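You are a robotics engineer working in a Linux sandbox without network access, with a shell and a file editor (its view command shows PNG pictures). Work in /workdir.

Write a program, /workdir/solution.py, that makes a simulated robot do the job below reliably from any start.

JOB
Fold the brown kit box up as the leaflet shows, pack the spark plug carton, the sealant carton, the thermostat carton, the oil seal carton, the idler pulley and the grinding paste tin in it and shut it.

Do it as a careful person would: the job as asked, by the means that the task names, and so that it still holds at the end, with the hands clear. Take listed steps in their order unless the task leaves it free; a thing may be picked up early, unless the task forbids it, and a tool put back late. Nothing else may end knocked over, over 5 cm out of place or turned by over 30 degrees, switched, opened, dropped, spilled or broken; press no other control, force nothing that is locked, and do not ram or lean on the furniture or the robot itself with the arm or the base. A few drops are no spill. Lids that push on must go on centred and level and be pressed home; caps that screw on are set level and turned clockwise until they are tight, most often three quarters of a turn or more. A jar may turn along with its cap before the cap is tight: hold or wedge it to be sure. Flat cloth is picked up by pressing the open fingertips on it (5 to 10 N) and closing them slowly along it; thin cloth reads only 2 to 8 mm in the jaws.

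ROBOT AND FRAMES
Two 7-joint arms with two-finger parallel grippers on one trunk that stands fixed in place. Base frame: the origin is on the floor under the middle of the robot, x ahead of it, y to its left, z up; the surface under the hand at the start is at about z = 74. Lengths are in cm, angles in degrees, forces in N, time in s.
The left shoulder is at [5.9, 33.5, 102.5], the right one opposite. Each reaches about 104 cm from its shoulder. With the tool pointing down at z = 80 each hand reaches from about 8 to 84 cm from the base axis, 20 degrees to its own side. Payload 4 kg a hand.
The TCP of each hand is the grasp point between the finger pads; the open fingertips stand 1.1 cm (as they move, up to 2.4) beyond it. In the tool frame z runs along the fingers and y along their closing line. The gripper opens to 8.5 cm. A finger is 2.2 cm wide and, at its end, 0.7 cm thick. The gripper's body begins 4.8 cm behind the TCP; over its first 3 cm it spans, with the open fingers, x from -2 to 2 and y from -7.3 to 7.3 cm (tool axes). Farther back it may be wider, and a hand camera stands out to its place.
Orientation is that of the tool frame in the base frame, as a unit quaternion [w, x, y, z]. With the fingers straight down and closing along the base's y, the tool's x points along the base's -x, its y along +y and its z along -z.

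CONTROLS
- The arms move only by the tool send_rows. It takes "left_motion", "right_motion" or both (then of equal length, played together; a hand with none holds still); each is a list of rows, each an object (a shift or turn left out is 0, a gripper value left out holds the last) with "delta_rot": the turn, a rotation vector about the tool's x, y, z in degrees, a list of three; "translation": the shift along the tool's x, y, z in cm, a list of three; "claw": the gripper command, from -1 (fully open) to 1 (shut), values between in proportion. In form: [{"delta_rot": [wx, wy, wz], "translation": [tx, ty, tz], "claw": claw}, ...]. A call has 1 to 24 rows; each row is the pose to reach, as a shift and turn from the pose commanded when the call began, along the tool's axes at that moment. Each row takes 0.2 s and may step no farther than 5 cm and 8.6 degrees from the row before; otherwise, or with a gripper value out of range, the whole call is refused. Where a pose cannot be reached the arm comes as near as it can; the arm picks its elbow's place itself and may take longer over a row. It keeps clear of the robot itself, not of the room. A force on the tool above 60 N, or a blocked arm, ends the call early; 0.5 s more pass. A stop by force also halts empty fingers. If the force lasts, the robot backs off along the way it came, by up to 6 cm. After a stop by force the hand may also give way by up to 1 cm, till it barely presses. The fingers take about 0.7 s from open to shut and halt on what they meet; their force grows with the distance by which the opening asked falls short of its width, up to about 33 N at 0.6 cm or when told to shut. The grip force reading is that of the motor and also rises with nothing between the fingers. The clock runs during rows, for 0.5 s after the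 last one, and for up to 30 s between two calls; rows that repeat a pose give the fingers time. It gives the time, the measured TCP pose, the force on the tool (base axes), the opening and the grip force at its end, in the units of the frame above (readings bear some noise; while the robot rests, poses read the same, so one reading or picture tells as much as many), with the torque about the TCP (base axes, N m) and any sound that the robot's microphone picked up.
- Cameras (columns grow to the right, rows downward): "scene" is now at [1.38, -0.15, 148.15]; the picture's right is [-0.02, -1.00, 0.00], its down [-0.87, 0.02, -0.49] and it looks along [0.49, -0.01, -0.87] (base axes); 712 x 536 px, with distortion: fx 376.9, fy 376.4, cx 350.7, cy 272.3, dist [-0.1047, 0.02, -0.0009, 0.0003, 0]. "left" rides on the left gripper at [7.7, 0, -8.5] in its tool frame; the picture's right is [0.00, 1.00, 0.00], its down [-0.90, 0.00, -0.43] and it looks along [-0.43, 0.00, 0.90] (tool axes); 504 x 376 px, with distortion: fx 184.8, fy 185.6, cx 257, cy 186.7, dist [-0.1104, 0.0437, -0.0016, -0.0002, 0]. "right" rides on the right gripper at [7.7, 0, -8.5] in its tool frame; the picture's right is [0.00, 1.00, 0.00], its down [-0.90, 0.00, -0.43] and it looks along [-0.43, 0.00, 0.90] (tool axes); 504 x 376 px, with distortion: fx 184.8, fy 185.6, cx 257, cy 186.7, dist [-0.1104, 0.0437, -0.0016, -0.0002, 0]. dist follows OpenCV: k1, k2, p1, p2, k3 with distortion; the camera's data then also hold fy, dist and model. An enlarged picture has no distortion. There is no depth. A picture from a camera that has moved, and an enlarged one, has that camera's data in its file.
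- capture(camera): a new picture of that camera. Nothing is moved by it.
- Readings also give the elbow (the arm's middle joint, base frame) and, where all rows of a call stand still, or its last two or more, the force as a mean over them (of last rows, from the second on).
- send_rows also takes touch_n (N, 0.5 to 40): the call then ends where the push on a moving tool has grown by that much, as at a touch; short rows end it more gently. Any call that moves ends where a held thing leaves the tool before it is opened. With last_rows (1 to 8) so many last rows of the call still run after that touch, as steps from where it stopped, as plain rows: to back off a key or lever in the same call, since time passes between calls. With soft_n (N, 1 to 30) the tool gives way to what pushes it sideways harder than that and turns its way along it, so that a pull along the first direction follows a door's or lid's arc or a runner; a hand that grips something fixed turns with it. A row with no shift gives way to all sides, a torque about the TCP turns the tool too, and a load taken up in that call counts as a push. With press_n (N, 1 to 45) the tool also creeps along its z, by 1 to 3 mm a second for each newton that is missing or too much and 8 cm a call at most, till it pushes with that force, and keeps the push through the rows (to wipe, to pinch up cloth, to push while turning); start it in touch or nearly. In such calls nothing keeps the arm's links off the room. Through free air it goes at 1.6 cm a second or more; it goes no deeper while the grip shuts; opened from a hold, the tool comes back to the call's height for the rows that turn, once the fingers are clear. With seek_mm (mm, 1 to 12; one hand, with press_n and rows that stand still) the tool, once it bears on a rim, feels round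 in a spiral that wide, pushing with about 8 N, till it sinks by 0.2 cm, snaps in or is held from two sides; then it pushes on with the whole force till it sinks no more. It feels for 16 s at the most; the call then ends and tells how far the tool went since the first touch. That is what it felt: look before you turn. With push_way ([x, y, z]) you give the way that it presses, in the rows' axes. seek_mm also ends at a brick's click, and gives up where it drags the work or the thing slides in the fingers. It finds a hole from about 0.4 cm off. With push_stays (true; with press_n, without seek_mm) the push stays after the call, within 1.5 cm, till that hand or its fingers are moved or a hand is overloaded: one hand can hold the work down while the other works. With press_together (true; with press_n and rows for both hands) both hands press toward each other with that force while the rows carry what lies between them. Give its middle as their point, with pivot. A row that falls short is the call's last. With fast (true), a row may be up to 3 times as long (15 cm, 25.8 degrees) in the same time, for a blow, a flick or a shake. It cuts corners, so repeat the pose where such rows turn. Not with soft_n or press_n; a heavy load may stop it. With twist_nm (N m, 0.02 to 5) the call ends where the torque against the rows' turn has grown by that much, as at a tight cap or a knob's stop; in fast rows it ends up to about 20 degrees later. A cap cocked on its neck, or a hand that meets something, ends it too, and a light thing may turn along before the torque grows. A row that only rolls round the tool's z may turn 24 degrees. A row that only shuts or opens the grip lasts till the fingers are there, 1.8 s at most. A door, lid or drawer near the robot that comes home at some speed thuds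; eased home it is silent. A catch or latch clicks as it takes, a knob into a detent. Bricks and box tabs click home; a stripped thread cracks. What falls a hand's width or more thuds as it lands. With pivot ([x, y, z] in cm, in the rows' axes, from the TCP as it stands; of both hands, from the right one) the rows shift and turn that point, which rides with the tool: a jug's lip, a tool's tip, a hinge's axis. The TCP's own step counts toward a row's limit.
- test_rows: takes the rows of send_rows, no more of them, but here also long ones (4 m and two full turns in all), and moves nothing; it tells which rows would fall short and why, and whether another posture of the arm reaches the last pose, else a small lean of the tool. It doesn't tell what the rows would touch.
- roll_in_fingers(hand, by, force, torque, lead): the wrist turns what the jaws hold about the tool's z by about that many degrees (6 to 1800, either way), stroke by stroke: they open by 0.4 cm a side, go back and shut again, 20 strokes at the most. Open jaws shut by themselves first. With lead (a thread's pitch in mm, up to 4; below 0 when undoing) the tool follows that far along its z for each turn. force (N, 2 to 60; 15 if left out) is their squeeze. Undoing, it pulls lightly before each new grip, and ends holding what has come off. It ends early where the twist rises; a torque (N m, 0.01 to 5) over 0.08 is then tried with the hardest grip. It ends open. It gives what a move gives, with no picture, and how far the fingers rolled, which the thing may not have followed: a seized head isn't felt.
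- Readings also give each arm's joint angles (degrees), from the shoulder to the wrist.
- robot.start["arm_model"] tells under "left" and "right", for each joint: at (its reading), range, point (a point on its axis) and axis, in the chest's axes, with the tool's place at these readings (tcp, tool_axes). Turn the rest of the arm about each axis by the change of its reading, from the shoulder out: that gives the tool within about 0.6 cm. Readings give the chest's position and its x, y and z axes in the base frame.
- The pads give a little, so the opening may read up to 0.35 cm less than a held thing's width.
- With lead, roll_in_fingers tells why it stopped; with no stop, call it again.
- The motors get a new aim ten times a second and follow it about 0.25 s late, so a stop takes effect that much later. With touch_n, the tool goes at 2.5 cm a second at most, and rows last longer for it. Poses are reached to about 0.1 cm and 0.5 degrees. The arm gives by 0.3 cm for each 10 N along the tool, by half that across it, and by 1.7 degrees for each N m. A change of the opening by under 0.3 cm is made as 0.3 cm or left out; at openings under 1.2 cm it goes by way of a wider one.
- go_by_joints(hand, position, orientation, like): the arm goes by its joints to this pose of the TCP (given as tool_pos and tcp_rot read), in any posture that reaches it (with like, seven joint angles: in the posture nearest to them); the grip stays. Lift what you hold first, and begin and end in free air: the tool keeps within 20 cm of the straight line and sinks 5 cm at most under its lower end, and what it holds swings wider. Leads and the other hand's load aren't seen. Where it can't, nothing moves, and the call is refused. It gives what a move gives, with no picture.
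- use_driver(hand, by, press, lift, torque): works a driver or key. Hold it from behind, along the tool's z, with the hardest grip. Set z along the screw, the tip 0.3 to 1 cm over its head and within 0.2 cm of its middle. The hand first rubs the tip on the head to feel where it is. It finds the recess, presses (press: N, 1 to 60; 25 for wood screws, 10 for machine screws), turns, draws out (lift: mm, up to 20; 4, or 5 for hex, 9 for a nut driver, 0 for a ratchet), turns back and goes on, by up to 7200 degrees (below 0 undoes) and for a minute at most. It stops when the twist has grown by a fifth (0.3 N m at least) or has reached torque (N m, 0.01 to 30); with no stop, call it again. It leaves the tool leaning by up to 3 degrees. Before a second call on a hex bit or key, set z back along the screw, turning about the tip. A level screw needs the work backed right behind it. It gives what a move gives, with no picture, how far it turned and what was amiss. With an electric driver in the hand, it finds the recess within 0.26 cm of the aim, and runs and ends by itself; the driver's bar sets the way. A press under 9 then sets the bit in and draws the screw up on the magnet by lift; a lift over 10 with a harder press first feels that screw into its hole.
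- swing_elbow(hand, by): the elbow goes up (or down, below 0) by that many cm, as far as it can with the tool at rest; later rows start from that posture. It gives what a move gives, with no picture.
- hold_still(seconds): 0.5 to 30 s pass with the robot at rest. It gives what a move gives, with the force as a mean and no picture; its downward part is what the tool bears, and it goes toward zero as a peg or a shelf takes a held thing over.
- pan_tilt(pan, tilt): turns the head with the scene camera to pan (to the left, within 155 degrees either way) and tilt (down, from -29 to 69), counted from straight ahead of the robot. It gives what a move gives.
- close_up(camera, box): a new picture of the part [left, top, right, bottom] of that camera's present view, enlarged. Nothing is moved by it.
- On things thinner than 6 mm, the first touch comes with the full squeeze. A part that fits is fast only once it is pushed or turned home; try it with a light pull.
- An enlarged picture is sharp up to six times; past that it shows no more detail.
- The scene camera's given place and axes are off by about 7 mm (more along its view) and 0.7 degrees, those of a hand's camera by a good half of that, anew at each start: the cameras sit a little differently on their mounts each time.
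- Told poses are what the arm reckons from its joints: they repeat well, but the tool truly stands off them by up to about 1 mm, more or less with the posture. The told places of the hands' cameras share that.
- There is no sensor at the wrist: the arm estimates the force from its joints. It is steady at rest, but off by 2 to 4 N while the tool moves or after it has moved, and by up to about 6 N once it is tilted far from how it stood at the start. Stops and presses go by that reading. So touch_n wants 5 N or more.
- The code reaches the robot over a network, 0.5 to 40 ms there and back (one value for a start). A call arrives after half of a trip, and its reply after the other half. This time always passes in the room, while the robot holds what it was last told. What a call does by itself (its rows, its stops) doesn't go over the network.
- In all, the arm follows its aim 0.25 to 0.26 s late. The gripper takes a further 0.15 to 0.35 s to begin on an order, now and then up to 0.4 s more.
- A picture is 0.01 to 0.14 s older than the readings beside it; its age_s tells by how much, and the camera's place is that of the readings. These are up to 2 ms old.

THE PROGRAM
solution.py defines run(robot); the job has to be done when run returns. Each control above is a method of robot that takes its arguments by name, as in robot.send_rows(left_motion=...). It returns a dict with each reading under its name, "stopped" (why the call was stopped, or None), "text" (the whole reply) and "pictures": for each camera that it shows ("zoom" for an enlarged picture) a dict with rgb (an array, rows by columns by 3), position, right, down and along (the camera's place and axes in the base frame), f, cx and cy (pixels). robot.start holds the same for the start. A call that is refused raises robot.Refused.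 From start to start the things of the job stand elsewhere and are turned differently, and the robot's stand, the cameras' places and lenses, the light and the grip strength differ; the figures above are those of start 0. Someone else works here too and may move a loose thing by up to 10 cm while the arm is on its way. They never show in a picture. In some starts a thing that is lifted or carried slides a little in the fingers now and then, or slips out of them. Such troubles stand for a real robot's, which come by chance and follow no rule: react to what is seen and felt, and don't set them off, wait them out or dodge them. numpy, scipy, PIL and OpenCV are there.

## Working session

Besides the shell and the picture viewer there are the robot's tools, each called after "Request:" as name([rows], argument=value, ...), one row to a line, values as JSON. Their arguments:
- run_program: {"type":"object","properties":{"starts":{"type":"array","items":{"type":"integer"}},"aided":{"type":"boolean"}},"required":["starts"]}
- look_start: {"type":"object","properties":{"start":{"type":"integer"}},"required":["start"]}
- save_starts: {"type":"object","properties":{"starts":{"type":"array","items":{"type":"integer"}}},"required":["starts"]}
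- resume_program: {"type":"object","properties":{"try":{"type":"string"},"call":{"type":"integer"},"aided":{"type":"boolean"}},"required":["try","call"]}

Start 0 reads:
clock: 0.0
left_tool_pos: [51.31, 17.77, 99.57]
left_tcp_rot: [0.0, 0.0, 1.0, 0.0]
left_ft_force: [0.0, 0.0, 0.0]
left_wrist_torque: [0.0, 0.0, 0.0]
left_width: 8.52
left_grip_force: 0.1
left_joint angles: [-8.2, 32.1, -44.5, 82.0, 22.6, 75.1, 142.3]
left_elbow: [27.6, 36.89, 138.41]
right_tool_pos: [50.17, -20.89, 104.2]
right_tcp_rot: [0.0, -0.001, 1.0, 0.0]
right_ft_force: [0.0, 0.0, 0.0]
right_wrist_torque: [0.0, 0.0, 0.0]
right_width: 8.52
right_grip_force: 0.1
right_joint angles: [-15.0, 28.4, -49.3, 79.9, 21.4, 81.3, 146.1]
right_elbow: [24.8, -38.8, 139.69]
chest position: [-0.01, 0.01, 102.5]
chest axes: [[1.0, 0.0004, 0.0], [-0.0004, 1.0, 0.0], [0.0, 0.0, 1.0]]
head pan, tilt: [-1.2, 60.7]
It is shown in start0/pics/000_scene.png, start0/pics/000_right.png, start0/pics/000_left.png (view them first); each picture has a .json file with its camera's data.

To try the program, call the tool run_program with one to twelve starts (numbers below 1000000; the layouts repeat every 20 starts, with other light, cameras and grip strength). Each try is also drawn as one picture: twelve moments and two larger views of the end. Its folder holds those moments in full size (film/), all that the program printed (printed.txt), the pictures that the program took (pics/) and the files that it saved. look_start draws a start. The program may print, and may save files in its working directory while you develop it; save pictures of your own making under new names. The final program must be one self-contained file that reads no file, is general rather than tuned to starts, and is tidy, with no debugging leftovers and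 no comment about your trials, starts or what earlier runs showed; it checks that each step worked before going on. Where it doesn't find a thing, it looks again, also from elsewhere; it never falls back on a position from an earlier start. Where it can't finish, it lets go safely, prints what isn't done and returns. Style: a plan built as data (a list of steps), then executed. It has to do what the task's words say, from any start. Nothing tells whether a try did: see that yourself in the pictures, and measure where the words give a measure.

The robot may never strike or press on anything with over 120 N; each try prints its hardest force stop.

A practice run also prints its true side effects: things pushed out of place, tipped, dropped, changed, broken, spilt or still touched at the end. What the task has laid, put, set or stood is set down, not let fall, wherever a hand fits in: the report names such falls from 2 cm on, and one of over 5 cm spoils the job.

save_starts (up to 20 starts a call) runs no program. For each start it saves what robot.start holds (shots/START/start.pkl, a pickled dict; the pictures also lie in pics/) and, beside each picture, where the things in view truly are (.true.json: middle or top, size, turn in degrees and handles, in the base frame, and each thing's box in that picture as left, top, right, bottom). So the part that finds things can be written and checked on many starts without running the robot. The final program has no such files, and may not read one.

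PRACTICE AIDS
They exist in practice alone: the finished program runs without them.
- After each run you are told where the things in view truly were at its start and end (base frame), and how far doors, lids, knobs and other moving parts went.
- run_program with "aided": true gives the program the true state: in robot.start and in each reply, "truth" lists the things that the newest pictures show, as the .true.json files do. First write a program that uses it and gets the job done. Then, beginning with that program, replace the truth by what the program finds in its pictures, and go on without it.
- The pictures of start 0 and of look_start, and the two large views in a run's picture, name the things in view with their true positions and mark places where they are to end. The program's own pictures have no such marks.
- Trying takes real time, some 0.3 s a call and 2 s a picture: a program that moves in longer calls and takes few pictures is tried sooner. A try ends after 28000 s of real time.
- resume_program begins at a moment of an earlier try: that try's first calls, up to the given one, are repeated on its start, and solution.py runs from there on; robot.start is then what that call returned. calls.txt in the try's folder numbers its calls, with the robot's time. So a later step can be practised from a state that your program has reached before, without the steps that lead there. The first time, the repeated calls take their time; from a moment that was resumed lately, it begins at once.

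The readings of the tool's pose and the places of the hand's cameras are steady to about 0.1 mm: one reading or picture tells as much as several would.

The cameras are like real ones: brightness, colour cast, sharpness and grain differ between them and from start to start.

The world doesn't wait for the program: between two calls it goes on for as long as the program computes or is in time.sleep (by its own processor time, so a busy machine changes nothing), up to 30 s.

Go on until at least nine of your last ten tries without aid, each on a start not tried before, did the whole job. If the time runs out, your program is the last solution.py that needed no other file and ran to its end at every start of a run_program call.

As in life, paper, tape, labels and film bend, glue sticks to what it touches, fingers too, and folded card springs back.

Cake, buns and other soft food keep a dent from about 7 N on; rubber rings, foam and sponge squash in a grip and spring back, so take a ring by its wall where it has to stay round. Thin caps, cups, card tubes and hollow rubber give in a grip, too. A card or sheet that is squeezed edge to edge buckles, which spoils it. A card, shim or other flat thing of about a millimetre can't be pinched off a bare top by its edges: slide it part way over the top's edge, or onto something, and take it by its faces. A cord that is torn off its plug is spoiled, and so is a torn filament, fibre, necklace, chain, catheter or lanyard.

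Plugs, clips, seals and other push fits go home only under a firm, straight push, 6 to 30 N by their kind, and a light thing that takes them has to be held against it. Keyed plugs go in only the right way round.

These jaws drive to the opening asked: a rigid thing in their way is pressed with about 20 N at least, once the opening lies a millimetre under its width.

```bash
cd /workdir; ls -laR . | head -50; cat start0/pics/*.json; nproc; free -g; python3 -c "import cv2, scipy, numpy; print(cv2.__version__, scipy.__version__, numpy.__version__)"
```

```text
.:
total 16
drwxr-xr-x  4 agent agent 4096 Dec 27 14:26 .
drwxr-xr-x 22 root  root  4096 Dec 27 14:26 ..
drwxr-xr-x  2 agent agent 4096 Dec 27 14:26 pics
drwxr-xr-x  3 agent agent 4096 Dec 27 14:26 start0

./pics:
total 8
drwxr-xr-x 2 agent agent 4096 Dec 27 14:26 .
drwxr-xr-x 4 agent agent 4096 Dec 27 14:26 ..

./start0:
total 12
drwxr-xr-x 3 agent agent 4096 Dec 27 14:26 .
drwxr-xr-x 4 agent agent 4096 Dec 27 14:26 ..
drwxr-xr-x 2 agent agent 4096 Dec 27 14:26 pics

./start0/pics:
total 1016
drwxr-xr-x 2 agent agent   4096 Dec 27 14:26 .
drwxr-xr-x 3 agent agent   4096 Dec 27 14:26 ..
-rw-r--r-- 1 agent agent    272 Jan  1  1970 000_left.json
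-rw-r--r-- 1 agent agent 295380 Jan  1  1970 000_left.png
-rw-r--r-- 1 agent agent    271 Jan  1  1970 000_right.json
-rw-r--r-- 1 agent agent 275102 Jan  1  1970 000_right.png
-rw-r--r-- 1 agent agent    272 Jan  1  1970 000_scene.json
-rw-r--r-- 1 agent agent 439922 Jan  1  1970 000_scene.png
{"position": [43.59, 17.76, 108.01], "right": [0.0008, 1.0, 0.0001], "down": [0.9023, -0.0008, 0.431], "along": [0.431, -0.0003, -0.9023], "f": 184.8, "cx": 257.0, "cy": 186.7, "fy": 185.6, "dist": [-0.1104, 0.0437, -0.0016, -0.0002, 0], "model": "radial", "age_s": 0.022}{"position": [42.49, -20.83, 112.65], "right": [-0.001, 1.0, -0.0003], "down": [0.9024, 0.001, 0.431], "along": [0.431, 0.0001, -0.9024], "f": 184.8, "cx": 257.0, "cy": 186.7, "fy": 185.6, "dist": [-0.1104, 0.0437, -0.0016, -0.0002, 0], "model": "radial", "age_s": 0.038}{"position": [1.38, -0.15, 148.15], "right": [-0.0202, -0.9998, 0.0], "down": [-0.8718, 0.0176, -0.4896], "along": [0.4895, -0.0099, -0.872], "f": 376.9, "cx": 350.7, "cy": 272.3, "fy": 376.4, "dist": [-0.1047, 0.02, -0.0009, 0.0003, 0], "model": "radial", "age_s": 0.023}2
               total        used        free      shared  buff/cache   available
Mem:               3           0           3           0           0           3
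Swap:              0           0           0
4.12.0 1.16.1 2.3.5
```

View /workdir/start0/pics/000_scene.png

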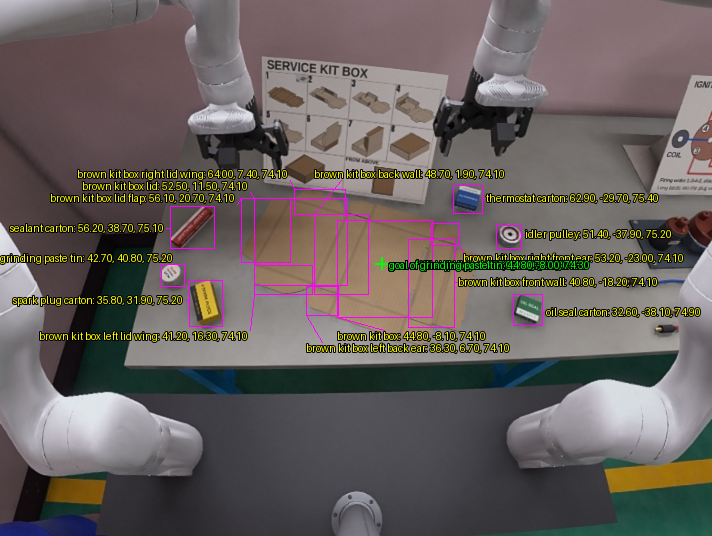

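View /workdir/start0/pics/000_left.png

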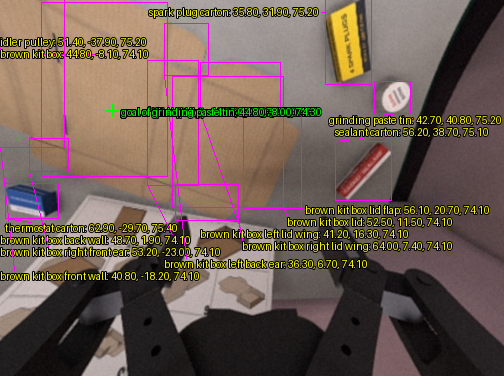

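View /workdir/start0/pics/000_right.png

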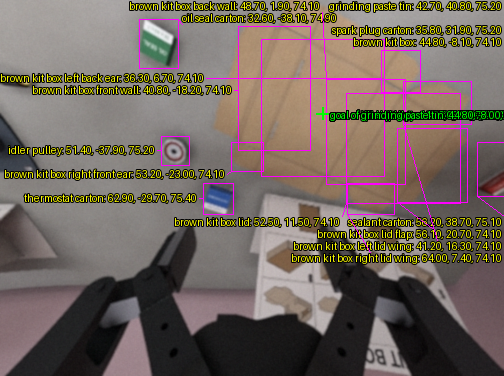

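Request:
save_starts(starts=[0,1,2,3,4,5,6,7,8,9,10,11,12,13,14,15,16,17,18,19])

```text
shots/0: start.pkl, pics/000_scene.true.json, pics/000_right.true.json, pics/000_left.true.json
shots/1: start.pkl, pics/000_scene.true.json, pics/000_right.true.json, pics/000_left.true.json
shots/2: start.pkl, pics/000_scene.true.json, pics/000_right.true.json, pics/000_left.true.json
shots/3: start.pkl, pics/000_scene.true.json, pics/000_right.true.json, pics/000_left.true.json
shots/4: start.pkl, pics/000_scene.true.json, pics/000_right.true.json, pics/000_left.true.json
shots/5: start.pkl, pics/000_scene.true.json, pics/000_right.true.json, pics/000_left.true.json
shots/6: start.pkl, pics/000_scene.true.json, pics/000_right.true.json, pics/000_left.true.json
shots/7: start.pkl, pics/000_scene.true.json, pics/000_right.true.json, pics/000_left.true.json
shots/8: start.pkl, pics/000_scene.true.json, pics/000_right.true.json, pics/000_left.true.json
shots/9: start.pkl, pics/000_scene.true.json, pics/000_right.true.json, pics/000_left.true.json
shots/10: start.pkl, pics/000_scene.true.json, pics/000_right.true.json, pics/000_left.true.json
shots/11: start.pkl, pics/000_scene.true.json, pics/000_right.true.json, pics/000_left.true.json
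shots/12: start.pkl, pics/000_scene.true.json, pics/000_right.true.json, pics/000_left.true.json
shots/13: start.pkl, pics/000_scene.true.json, pics/000_right.true.json, pics/000_left.true.json
shots/14: start.pkl, pics/000_scene.true.json, pics/000_right.true.json, pics/000_left.true.json
shots/15: start.pkl, pics/000_scene.true.json, pics/000_right.true.json, pics/000_left.true.json
shots/16: start.pkl, pics/000_scene.true.json, pics/000_right.true.json, pics/000_left.true.json
shots/17: start.pkl, pics/000_scene.true.json, pics/000_right.true.json, pics/000_left.true.json
shots/18: start.pkl, pics/000_scene.true.json, pics/000_right.true.json, pics/000_left.true.json
shots/19: start.pkl, pics/000_scene.true.json, pics/000_right.true.json, pics/000_left.true.json
```

```bash
cd /workdir; cat > solution.py <<'EOF'
import numpy as np, pickle
from PIL import Image
def run(robot):
    s=robot.start
    print({k:(v if k!='pictures' else None) for k,v in s.items()})
    for i,b in enumerate([[255,50,455,210],[260,70,350,140],[345,70,440,140],[260,110,350,180],[345,110,440,180],[260,140,440,210],[230,180,480,345]]):
        r=robot.close_up(camera='scene',box=b)
        p=r['pictures']['zoom']
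        print({k:(v if k!='rgb' else v.shape) for k,v in p.items()})
        print(r['text'])
EOF
```

```text
(no output)
```

Request:
run_program(starts=[0], aided=true)

```text
start 0: the program ran to its end; ended at 0 s after 7 calls; force stops 0; side effects: none; picture: runs/002_start0/film.png
truly, at the start (base frame, cm): brown kit box middle [44.8, -8.1, 74.1], turned -21.0 degrees; spark plug carton middle [35.8, 31.9, 75.2], turned -159.0 degrees; brown kit box inside top [44.8, -8.0, 74.3], turned -21.0 degrees; sealant carton middle [56.2, 38.7, 75.1], turned 147.0 degrees; thermostat carton middle [62.9, -29.7, 75.4], turned 69.0 degrees; oil seal carton middle [32.6, -38.1, 74.9], turned -117.0 degrees; idler pulley middle [51.4, -37.9, 75.2], turned 179.0 degrees; grinding paste tin middle [42.7, 40.8, 75.2], turned 43.0 degrees; brown kit box lid flap middle [56.1, 20.7, 74.1], turned to 0.0 degrees (shut 90.0, open 0.0); brown kit box lid middle [52.5, 11.5, 74.1], turned to 0.0 degrees (shut 90.0, open 0.0); brown kit box left lid wing middle [41.2, 16.3, 74.1], turned to 0.0 degrees (shut 90.0, open 0.0); brown kit box back wall middle [48.7, 1.9, 74.1], turned to -0.0 degrees (shut 90.0, open 0.0); brown kit box right lid wing middle [64.0, 7.4, 74.1], turned to 0.0 degrees (shut 90.0, open 0.0); brown kit box right front ear middle [53.2, -23.0, 74.1], turned to -0.0 degrees (shut 90.0, open 0.0); brown kit box left back ear middle [36.3, 6.7, 74.1], turned to 0.0 degrees (shut 90.0, open 0.0); brown kit box front wall middle [40.8, -18.2, 74.1], turned to -0.0 degrees (shut 90.0, open 0.0)
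truly, at the end (base frame, cm): brown kit box middle [44.8, -8.1, 74.1], turned -21.0 degrees; spark plug carton middle [35.8, 31.9, 75.2], turned -159.0 degrees; brown kit box inside top [44.8, -8.0, 74.3], turned -21.0 degrees; sealant carton middle [56.2, 38.7, 75.1], turned 147.0 degrees; thermostat carton middle [62.9, -29.7, 75.4], turned 69.0 degrees; oil seal carton middle [32.6, -38.1, 74.9], turned -117.0 degrees; idler pulley middle [51.4, -37.9, 75.2], turned 179.0 degrees; grinding paste tin middle [42.7, 40.8, 75.2], turned 43.0 degrees; brown kit box lid flap middle [56.1, 20.7, 74.1], turned to 0.0 degrees (shut 90.0, open 0.0); brown kit box lid middle [52.5, 11.5, 74.1], turned to 0.0 degrees (shut 90.0, open 0.0); brown kit box left lid wing middle [41.2, 16.3, 74.1], turned to 0.0 degrees (shut 90.0, open 0.0); brown kit box back wall middle [48.7, 1.9, 74.1], turned to -0.0 degrees (shut 90.0, open 0.0); brown kit box right lid wing middle [64.0, 7.4, 74.1], turned to 0.0 degrees (shut 90.0, open 0.0); brown kit box right front ear middle [53.2, -23.0, 74.1], turned to -0.0 degrees (shut 90.0, open 0.0); brown kit box left back ear middle [36.3, 6.7, 74.1], turned to 0.0 degrees (shut 90.0, open 0.0); brown kit box front wall middle [40.8, -18.2, 74.1], turned to -0.0 degrees (shut 90.0, open 0.0)
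truly, parts that move: brown kit box lid flap turns from 90 (shut) to 0 (open) degrees: 0 at the start, 0 to 0 on the way, 0 at the end; brown kit box lid turns from 90 (shut) to 0 (open) degrees: 0 at the start, 0 to 0 on the way, 0 at the end; brown kit box left lid wing turns from 90 (shut) to 0 (open) degrees: 0 at the start, 0 to 0 on the way, 0 at the end; brown kit box back wall turns from 90 (shut) to 0 (open) degrees: -0 at the start, -0 to -0 on the way, -0 at the end; brown kit box right lid wing turns from 90 (shut) to 0 (open) degrees: 0 at the start, 0 to 0 on the way, 0 at the end; brown kit box right front ear turns from 90 (shut) to 0 (open) degrees: -0 at the start, -0 to -0 on the way, -0 at the end; brown kit box left back ear turns from 90 (shut) to 0 (open) degrees: 0 at the start, 0 to 0 on the way, 0 at the end; brown kit box front wall turns from 90 (shut) to 0 (open) degrees: -0 at the start, -0 to -0 on the way, -0 at the end
is': [[0.0, 0.0, 1.0], [0.2596, 0.9657, 0.0], [-0.4597, 0.1236, -0.8794], [-0.475, 0.8025, 0.3611], [-0.8191, -0.5532, 0.1519], [-0.5597, 0.8287, -0.0003], [-0.0001, 0.0004, 1.0]], 'slides': [False, False, False, False, False, False, False], 'tcp': [50.16, -20.9, 1.74], 'tool_axes': [[-1.0, -0.0019, -0.0001], [-0.0019, 1.0, -0.0004], [0.0001, -0.0004, -1.0]]}}}
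{'position': array([ 1.3800e+00, -1.4000e-01,  1.4815e+02]), 'right': array([-0.0205, -0.9998,  0.    ]), 'down': array([-0.8718,  0.0178, -0.4896]), 'along': array([ 0.4895, -0.0101, -0.872 ]), 'f': 1194.9, 'cx': 341.7, 'cy': 736.9, 'age_s': 0.03, 'rgb': (539, 712, 3)}
3.17 times; it has an f, cx and cy of its own
{'position': array([  1.38,  -0.15, 148.15]), 'right': array([-0.0206, -0.9998,  0.    ]), 'down': array([-0.8718,  0.018 , -0.4896]), 'along': array([ 0.4895, -0.0101, -0.872 ]), 'f': 2679.4, 'cx': 692.9, 'cy': 1491.8, 'age_s': 0.047, 'rgb': (539, 712, 3)}
7.11 times; it has an f, cx and cy of its own
{'position': array([  1.38,  -0.15, 148.15]), 'right': array([-0.0206, -0.9998,  0.    ]), 'down': array([-0.8718,  0.018 , -0.4896]), 'along': array([ 0.4895, -0.0101, -0.872 ]), 'f': 2682.7, 'cx': 47.9, 'cy': 1493.0, 'age_s': 0.03, 'rgb': (539, 712, 3)}
7.12 times; it has an f, cx and cy of its own
{'position': array([  1.38,  -0.15, 148.15]), 'right': array([-0.0206, -0.9998,  0.    ]), 'down': array([-0.8718,  0.018 , -0.4896]), 'along': array([ 0.4895, -0.0101, -0.872 ]), 'f': 2758.2, 'cx': 699.0, 'cy': 1218.8, 'age_s': 0.037, 'rgb': (539, 712, 3)}
7.32 times; it has an f, cx and cy of its own
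{'position': array([  1.38,  -0.15, 148.15]), 'right': array([-0.0206, -0.9998,  0.    ]), 'down': array([-0.8718,  0.018 , -0.4896]), 'along': array([ 0.4895, -0.0101, -0.872 ]), 'f': 2756.5, 'cx': 42.6, 'cy': 1217.8, 'age_s': 0.031, 'rgb': (539, 712, 3)}
7.31 times; it has an f, cx and cy of its own
{'position': array([  1.38,  -0.15, 148.15]), 'right': array([-0.0206, -0.9998,  0.    ]), 'down': array([-0.8718,  0.018 , -0.4896]), 'along': array([ 0.4895, -0.0101, -0.872 ]), 'f': 1463.1, 'cx': 358.8, 'cy': 652.6, 'age_s': 0.037, 'rgb': (539, 712, 3)}
3.88 times; it has an f, cx and cy of its own
{'position': array([  1.38,  -0.15, 148.15]), 'right': array([-0.0206, -0.9998,  0.    ]), 'down': array([-0.8718,  0.018 , -0.4896]), 'along': array([ 0.4895, -0.0101, -0.872 ]), 'f': 1054.9, 'cx': 343.6, 'cy': 297.2, 'age_s': 0.054, 'rgb': (539, 712, 3)}
2.80 times; it has an f, cx and cy of its own
```

```bash
cd /workdir; ls -R runs shots/0 | head -80; cat runs/002_start0/printed.txt | head -c 6000; cat shots/0/pics/000_scene.true.json
```

```text
runs:
002_start0

runs/002_start0:
calls.txt
film
film.png
pics
printed.txt
solution.py

runs/002_start0/film:
00_0s.png
01_0s.png
02_0s.png
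03_0s.png
04_0s.png
05_0s.png
06_0s.png
07_0s.png
08_0s.png
09_0s.png
10_0s.png
11_0s.png

runs/002_start0/pics:
000_left.json
000_left.png
000_right.json
000_right.png
000_scene.json
000_scene.png
001_zoom.json
001_zoom.png
002_zoom.json
002_zoom.png
003_zoom.json
003_zoom.png
004_zoom.json
004_zoom.png
005_zoom.json
005_zoom.png
006_zoom.json
006_zoom.png
007_zoom.json
007_zoom.png

shots/0:
pics
start.pkl

shots/0/pics:
000_left.json
000_left.png
000_left.true.json
000_right.json
000_right.png
000_right.true.json
000_scene.json
000_scene.png
000_scene.true.json
{'stopped': None, 'text': 'clock: 0.0\nleft_tool_pos: [51.31, 17.77, 99.57]\nleft_tcp_rot: [0.0, 0.0, 1.0, 0.0]\nleft_ft_force: [0.0, 0.0, 0.0]\nleft_wrist_torque: [0.0, 0.0, 0.0]\nleft_width: 8.52\nleft_grip_force: 0.1\nleft_joint angles: [-8.2, 32.1, -44.5, 82.0, 22.6, 75.1, 142.3]\nleft_elbow: [27.6, 36.89, 138.41]\nright_tool_pos: [50.17, -20.89, 104.2]\nright_tcp_rot: [0.0, -0.001, 1.0, 0.0]\nright_ft_force: [0.0, 0.0, 0.0]\nright_wrist_torque: [0.0, 0.0, 0.0]\nright_width: 8.52\nright_grip_force: 0.1\nright_joint angles: [-15.0, 28.4, -49.3, 79.9, 21.4, 81.3, 146.1]\nright_elbow: [24.8, -38.8, 139.69]\nchest position: [-0.01, 0.01, 102.5]\nchest axes: [[1.0, 0.0004, 0.0], [-0.0004, 1.0, 0.0], [0.0, 0.0, 1.0]]\nhead pan, tilt: [-1.2, 60.7]', 'clock': 0.0, 'left_tool_pos': [51.31, 17.77, 99.57], 'left_tcp_rot': [0.0, 0.0, 1.0, 0.0], 'left_ft_force': [0.0, 0.0, 0.0], 'left_wrist_torque': [0.0, 0.0, 0.0], 'left_width': 8.52, 'left_grip_force': 0.1, 'left_joint angles': [-8.2, 32.1, -44.5, 82.0, 22.6, 75.1, 142.3], 'left_elbow': [27.6, 36.89, 138.41], 'right_tool_pos': [50.17, -20.89, 104.2], 'right_tcp_rot': [0.0, -0.001, 1.0, 0.0], 'right_ft_force': [0.0, 0.0, 0.0], 'right_wrist_torque': [0.0, 0.0, 0.0], 'right_width':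 8.52, 'right_grip_force': 0.1, 'right_joint angles': [-15.0, 28.4, -49.3, 79.9, 21.4, 81.3, 146.1], 'right_elbow': [24.8, -38.8, 139.69], 'chest position': [-0.01, 0.01, 102.5], 'chest axes': [[1.0, 0.0004, 0.0], [-0.0004, 1.0, 0.0], [0.0, 0.0, 1.0]], 'head pan, tilt': [-1.2, 60.7], 'truth': [{'name': 'brown kit box', 'centre': [44.8, -8.1, 74.1], 'size': [21.3, 16.3, 0.3], 'yaw': -21.0, 'tilt': 0, 'foot_top_z': [74.0, 74.3]}, {'name': 'spark plug carton', 'centre': [35.8, 31.9, 75.2], 'size': [8.8, 4.6, 2.4], 'yaw': -159.0, 'tilt': 0, 'foot_top_z': [74.0, 76.4]}, {'name': 'brown kit box inside', 'top': [44.8, -8.0, 74.3], 'size': [18.6, 12.6], 'yaw': -21.0}, {'name': 'sealant carton', 'centre': [56.2, 38.7, 75.1], 'size': [11.8, 2.8, 2.2], 'yaw': 147.0, 'tilt': 0, 'foot_top_z': [74.0, 76.2]}, {'name': 'thermostat carton', 'centre': [62.9, -29.7, 75.4], 'size': [5.4, 5.4, 2.8], 'yaw': 69.0, 'tilt': 0, 'foot_top_z': [74.0, 76.8]}, {'name': 'oil seal carton', 'centre': [32.6, -38.1, 74.9], 'size': [4.8, 4.8, 1.8], 'yaw': -117.0, 'tilt': 0, 'foot_top_z': [74.0, 75.8]}, {'name': 'idler pulley', 'centre': [51.4, -37.9, 75.2], 'size': [5.2, 5.2, 2.4], 'yaw': 179.0, 'tilt': 0, 'foot_top_z': [74.0, 76.4]}, {'name': 'grinding paste tin', 'centre': [42.7, 40.8, 75.2], 'size': [4.6, 4.4, 2.5], 'yaw': 43.0, 'tilt': 0, 'foot_top_z': [74.0, 76.5]}, {'name': 'brown kit box lid flap', 'centre': [56.1, 20.7, 74.1], 'handles': [[56.6, 22.1, 74.1]], 'moves': 'turns', 'axis': [0.93, -0.36, 0.0], 'pivot': [55.3, 18.6, 74.1], 'now': 0.0, 'shut_open': [90.0, 0.0]}, {'name': 'brown kit box lid', 'centre': [52.5, 11.5, 74.1], 'moves': 'turns', 'axis': [0.93, -0.36, 0.0], 'pivot': [49.7, 4.4, 74.1], 'now': 0.0, 'shut_open': [90.0, 0.0]}, {'name': 'brown kit box left lid wing', 'centre': [41.2, 16.3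, 74.1], 'handles': [[40.1, 18.1, 74.1]], 'moves': 'turns', 'axis': [0.36, 0.93, 0.0], 'pivot': [43.0, 15.3, 74.1], 'now': 0.0, 'shut_open': [90.0, 0.0]}, {'name': 'brown kit box back wall', 'centre': [48.7, 1.9, 74.1], 'moves': 'turns', 'axis': [0.93, -0.36, 0.0], 'pivot': [47.8, -0.5, 74.1], 'now': -0.0, 'shut_open': [90.0, 0.0]}, {'name': 'brown kit box right lid wing', 'centre': [64.0, 7.4, 74.1], 'handles': [[66.0, 7.9, 74.1]], 'moves': 'turns', 'axis': [-0.36, -0.93, 0.0], 'pivot': [62.0, 7.8, 74.1], 'now': 0.0, 'shut_open': [90.0, 0.0]}, {'name': 'brown kit box right front ear', 'centre': [53.2, -23.0, 74.1], 'handles': [[52.0, -25.0, 74.1]], 'moves': 'turns', 'axis': [-0.93, 0.36, 0.0], 'pivot': [54.4, -20.3, 74.1], 'now': -0.0, 'shut_open': [90.0, 0.0]}, {'name': 'brown kit box left back ear', 'centre': [36.3, 6.7, 74.1], 'handles': [[38.1, 8.5, 74.1]], 'moves': 'turns', 'axis': [0.93, -0.36, 0.0], 'pivot': [35.2, 4.0, 74.1], 'now': 0.0, 'shut_open': [90.0, 0.0]}, {'name': 'brown kit box front wall', 'centre': [40.8, -18.2, 74.1], 'moves': 'turns', 'axis': [-0.93, 0.36, 0.0], 'pivot': [41.8, -15.7, 74.1], 'now': -0.0, 'shut_open': [90.0, 0.0]}], 'pictures': None, 'arm_model': {'left': {'at': [-8.23, 32.06, -44.51, 82.04, 22.65, 75.08, 142.3], 'range': [[-175.0, 175.0], [-126.0, 126.0], [-175.0, 175.0], [2.0, 145.0], [-175.0, 175.0], [-117.0, 117.0], [-175.0, 175.0]], 'point': [[6.0, 33.0, -12.84], [5.92, 33.53, 0.0], [16.88, 35.76, 17.83], [27.62, 36.85, 35.9], [43.25, 24.03, 30.77], [51.34, 17.76, 28.04], [51.33, 17.75, 11.3]], 'axis': [[0.0, 0.0, -1.0], [-0.1431, 0.9897, 0.0], [0.5253, 0.076, 0.8475], [0.486, 0.7908, -0.3721], [0.7645, -0.5909, -0.2575], [0.6116, 0.7912, 0.0], [0.0, 0.0, -1.0]], 'slides': [False, False, False, False, False, False, False], 'tcp':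 [51.33, 17.75, -2.91], 'tool_axes': [[-1.0, 0.0001, 0.0], [0.0001, 1.0, 0.0], [0.0, 0.0, -1.0]]}, 'right': {'at': [-15.05, 28.43, -49.33, 79.95, 21.45, 81.27, 146.07], 'range': [[-175.0, 175.0], [-126.0, 126.0], [-175.0, 175.0], [2.0, 145.0], [-175.0, 175.0], [-117.0, 117.0], [-175.0, 175.0]], 'point': [[6.0, -33.0, -12.84], [5.86, -33.52, 0.0], [15.37, -36.73, 18.5], [24.74, -38.82, 37.23], [41.5, -26.78, 34.3], [50.17, -20.91, 32.69], [50.16, -20.9, 15.94]], 'axis': [[0.0, 0.0, 1.0], [0.2596, 0.9657, 0.0], [-0.4597, 0.1236, -0.8794], [-0.475, 0.8025, 0.3611], [-0.8191, -0.5532, 0.1519], [-0.5597, 0.8287, -0.0003], [-0.0001, 0.0004, 1.0]], 'slides': [False, False, False, False, False, False, False], 'tcp': [50.16, -20.9, 1.74], 'tool_axes': [[-1.0, -0.0019, -0.0001], [-0.0019, 1.0, -0.0004], [0.0001, -0.0004, -1.0]]}}}
{'position': array([ 1.3800e+00, -1.4000e-01,  1.4815e+02]), 'right': array([-0.0205, -0.9998,  0.    ]), 'down': array([-0.8718,  0.0178, -0.4896]), 'along': array([ 0.4895, -0.0101, -0.872 ]), 'f': 1194.9, 'cx': 341.7, 'cy': 736.9, 'age_s': 0.03, 'rgb': (539, 712, 3)}
3.17 times; it has an f, cx and cy of its own
{'{"time_s": 0.0, "things": [{"name": "brown kit box", "centre": [44.8, -8.1, 74.1], "size": [21.3, 16.3, 0.3], "yaw": -21.0, "tilt": 0, "foot_top_z": [74.0, 74.3], "box": [337, 220, 432, 317]}, {"name": "spark plug carton", "centre": [35.8, 31.9, 75.2], "size": [8.8, 4.6, 2.4], "yaw": -159.0, "tilt": 0, "foot_top_z": [74.0, 76.4], "box": [189, 280, 222, 326]}, {"name": "brown kit box inside", "top": [44.8, -8.0, 74.3], "size": [18.6, 12.6], "yaw": -21.0}, {"name": "sealant carton", "centre": [56.2, 38.7, 75.1], "size": [11.8, 2.8, 2.2], "yaw": 147.0, "tilt": 0, "foot_top_z": [74.0, 76.2], "box": [170, 206, 214, 248]}, {"name": "thermostat carton",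 "centre": [62.9, -29.7, 75.4], "size": [5.4, 5.4, 2.8], "yaw": 69.0, "tilt": 0, "foot_top_z": [74.0, 76.8], "box": [453, 185, 482, 213]}, {"name": "oil seal carton", "centre": [32.6, -38.1, 74.9], "size": [4.8, 4.8, 1.8], "yaw": -117.0, "tilt": 0, "foot_top_z": [74.0, 75.8], "box": [513, 294, 542, 325]}, {"name": "idler pulley", "centre": [51.4, -37.9, 75.2], "size": [5.2, 5.2, 2.4], "yaw": 179.0, "tilt": 0, "foot_top_z": [74.0, 76.4], "box": [496, 225, 521, 248]}, {"name": "grinding paste tin", "centre": [42.7, 40.8, 75.2], "size": [4.6, 4.4, 2.5], "yaw": 43.0, "tilt": 0, "foot_top_z": [74.0, 76.5], "box": [161, 264, 184, 286]}, {"name": "brown kit box lid flap", "centre": [56.1, 20.7, 74.1], "handles": [[56.6, 22.1, 74.1]], "moves": "turns", "axis": [0.93, -0.36, 0.0], "pivot": [55.3, 18.6, 74.1], "now": 0.0, "shut_open": [90.0, 0.0], "box": [241, 198, 290, 262]}, {"name": "brown kit box lid", "centre": [52.5, 11.5, 74.1], "moves": "turns", "axis": [0.93, -0.36, 0.0], "pivot": [49.7, 4.4, 74.1], "now": 0.0, "shut_open": [90.0, 0.0], "box": [254, 198, 347, 285]}, {"name": "brown kit box left lid wing", "centre": [41.2, 16.3, 74.1], "handles": [[40.1, 18.1, 74.1]], "moves": "turns", "axis": [0.36, 0.93, 0.0], "pivot": [43.0, 15.3, 74.1], "now": 0.0, "shut_open": [90.0, 0.0], "box": [254, 265, 312, 294]}, {"name": "brown kit box back wall", "centre": [48.7, 1.9, 74.1], "moves": "turns", "axis": [0.93, -0.36, 0.0], "pivot": [47.8, -0.5, 74.1], "now": -0.0, "shut_open": [90.0, 0.0], "box": [314, 214, 368, 294]}, {"name": "brown kit box right lid wing", "centre": [64.0, 7.4, 74.1], "handles": [[66.0, 7.9, 74.1]], "moves": "turns", "axis": [-0.36, -0.93, 0.0], "pivot": [62.0, 7.8, 74.1], "now": 0.0, "shut_open": [90.0, 0.0], "box": [294, 189, 345, 214]}, {"name": "brown kit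 box right front ear", "centre": [53.2, -23.0, 74.1], "handles": [[52.0, -25.0, 74.1]], "moves": "turns", "axis": [-0.93, 0.36, 0.0], "pivot": [54.4, -20.3, 74.1], "now": -0.0, "shut_open": [90.0, 0.0], "box": [431, 223, 459, 245]}, {"name": "brown kit box left back ear", "centre": [36.3, 6.7, 74.1], "handles": [[38.1, 8.5, 74.1]], "moves": "turns", "axis": [0.93, -0.36, 0.0], "pivot": [35.2, 4.0, 74.1], "now": 0.0, "shut_open": [90.0, 0.0], "box": [306, 286, 338, 315]}, {"name": "brown kit box front wall", "centre": [40.8, -18.2, 74.1], "moves": "turns", "axis": [-0.93, 0.36, 0.0], "pivot": [41.8, -15.7, 74.1], "now": -0.0, "shut_open": [90.0, 0.0], "box": [408, 239, 454, 327]}]}
```

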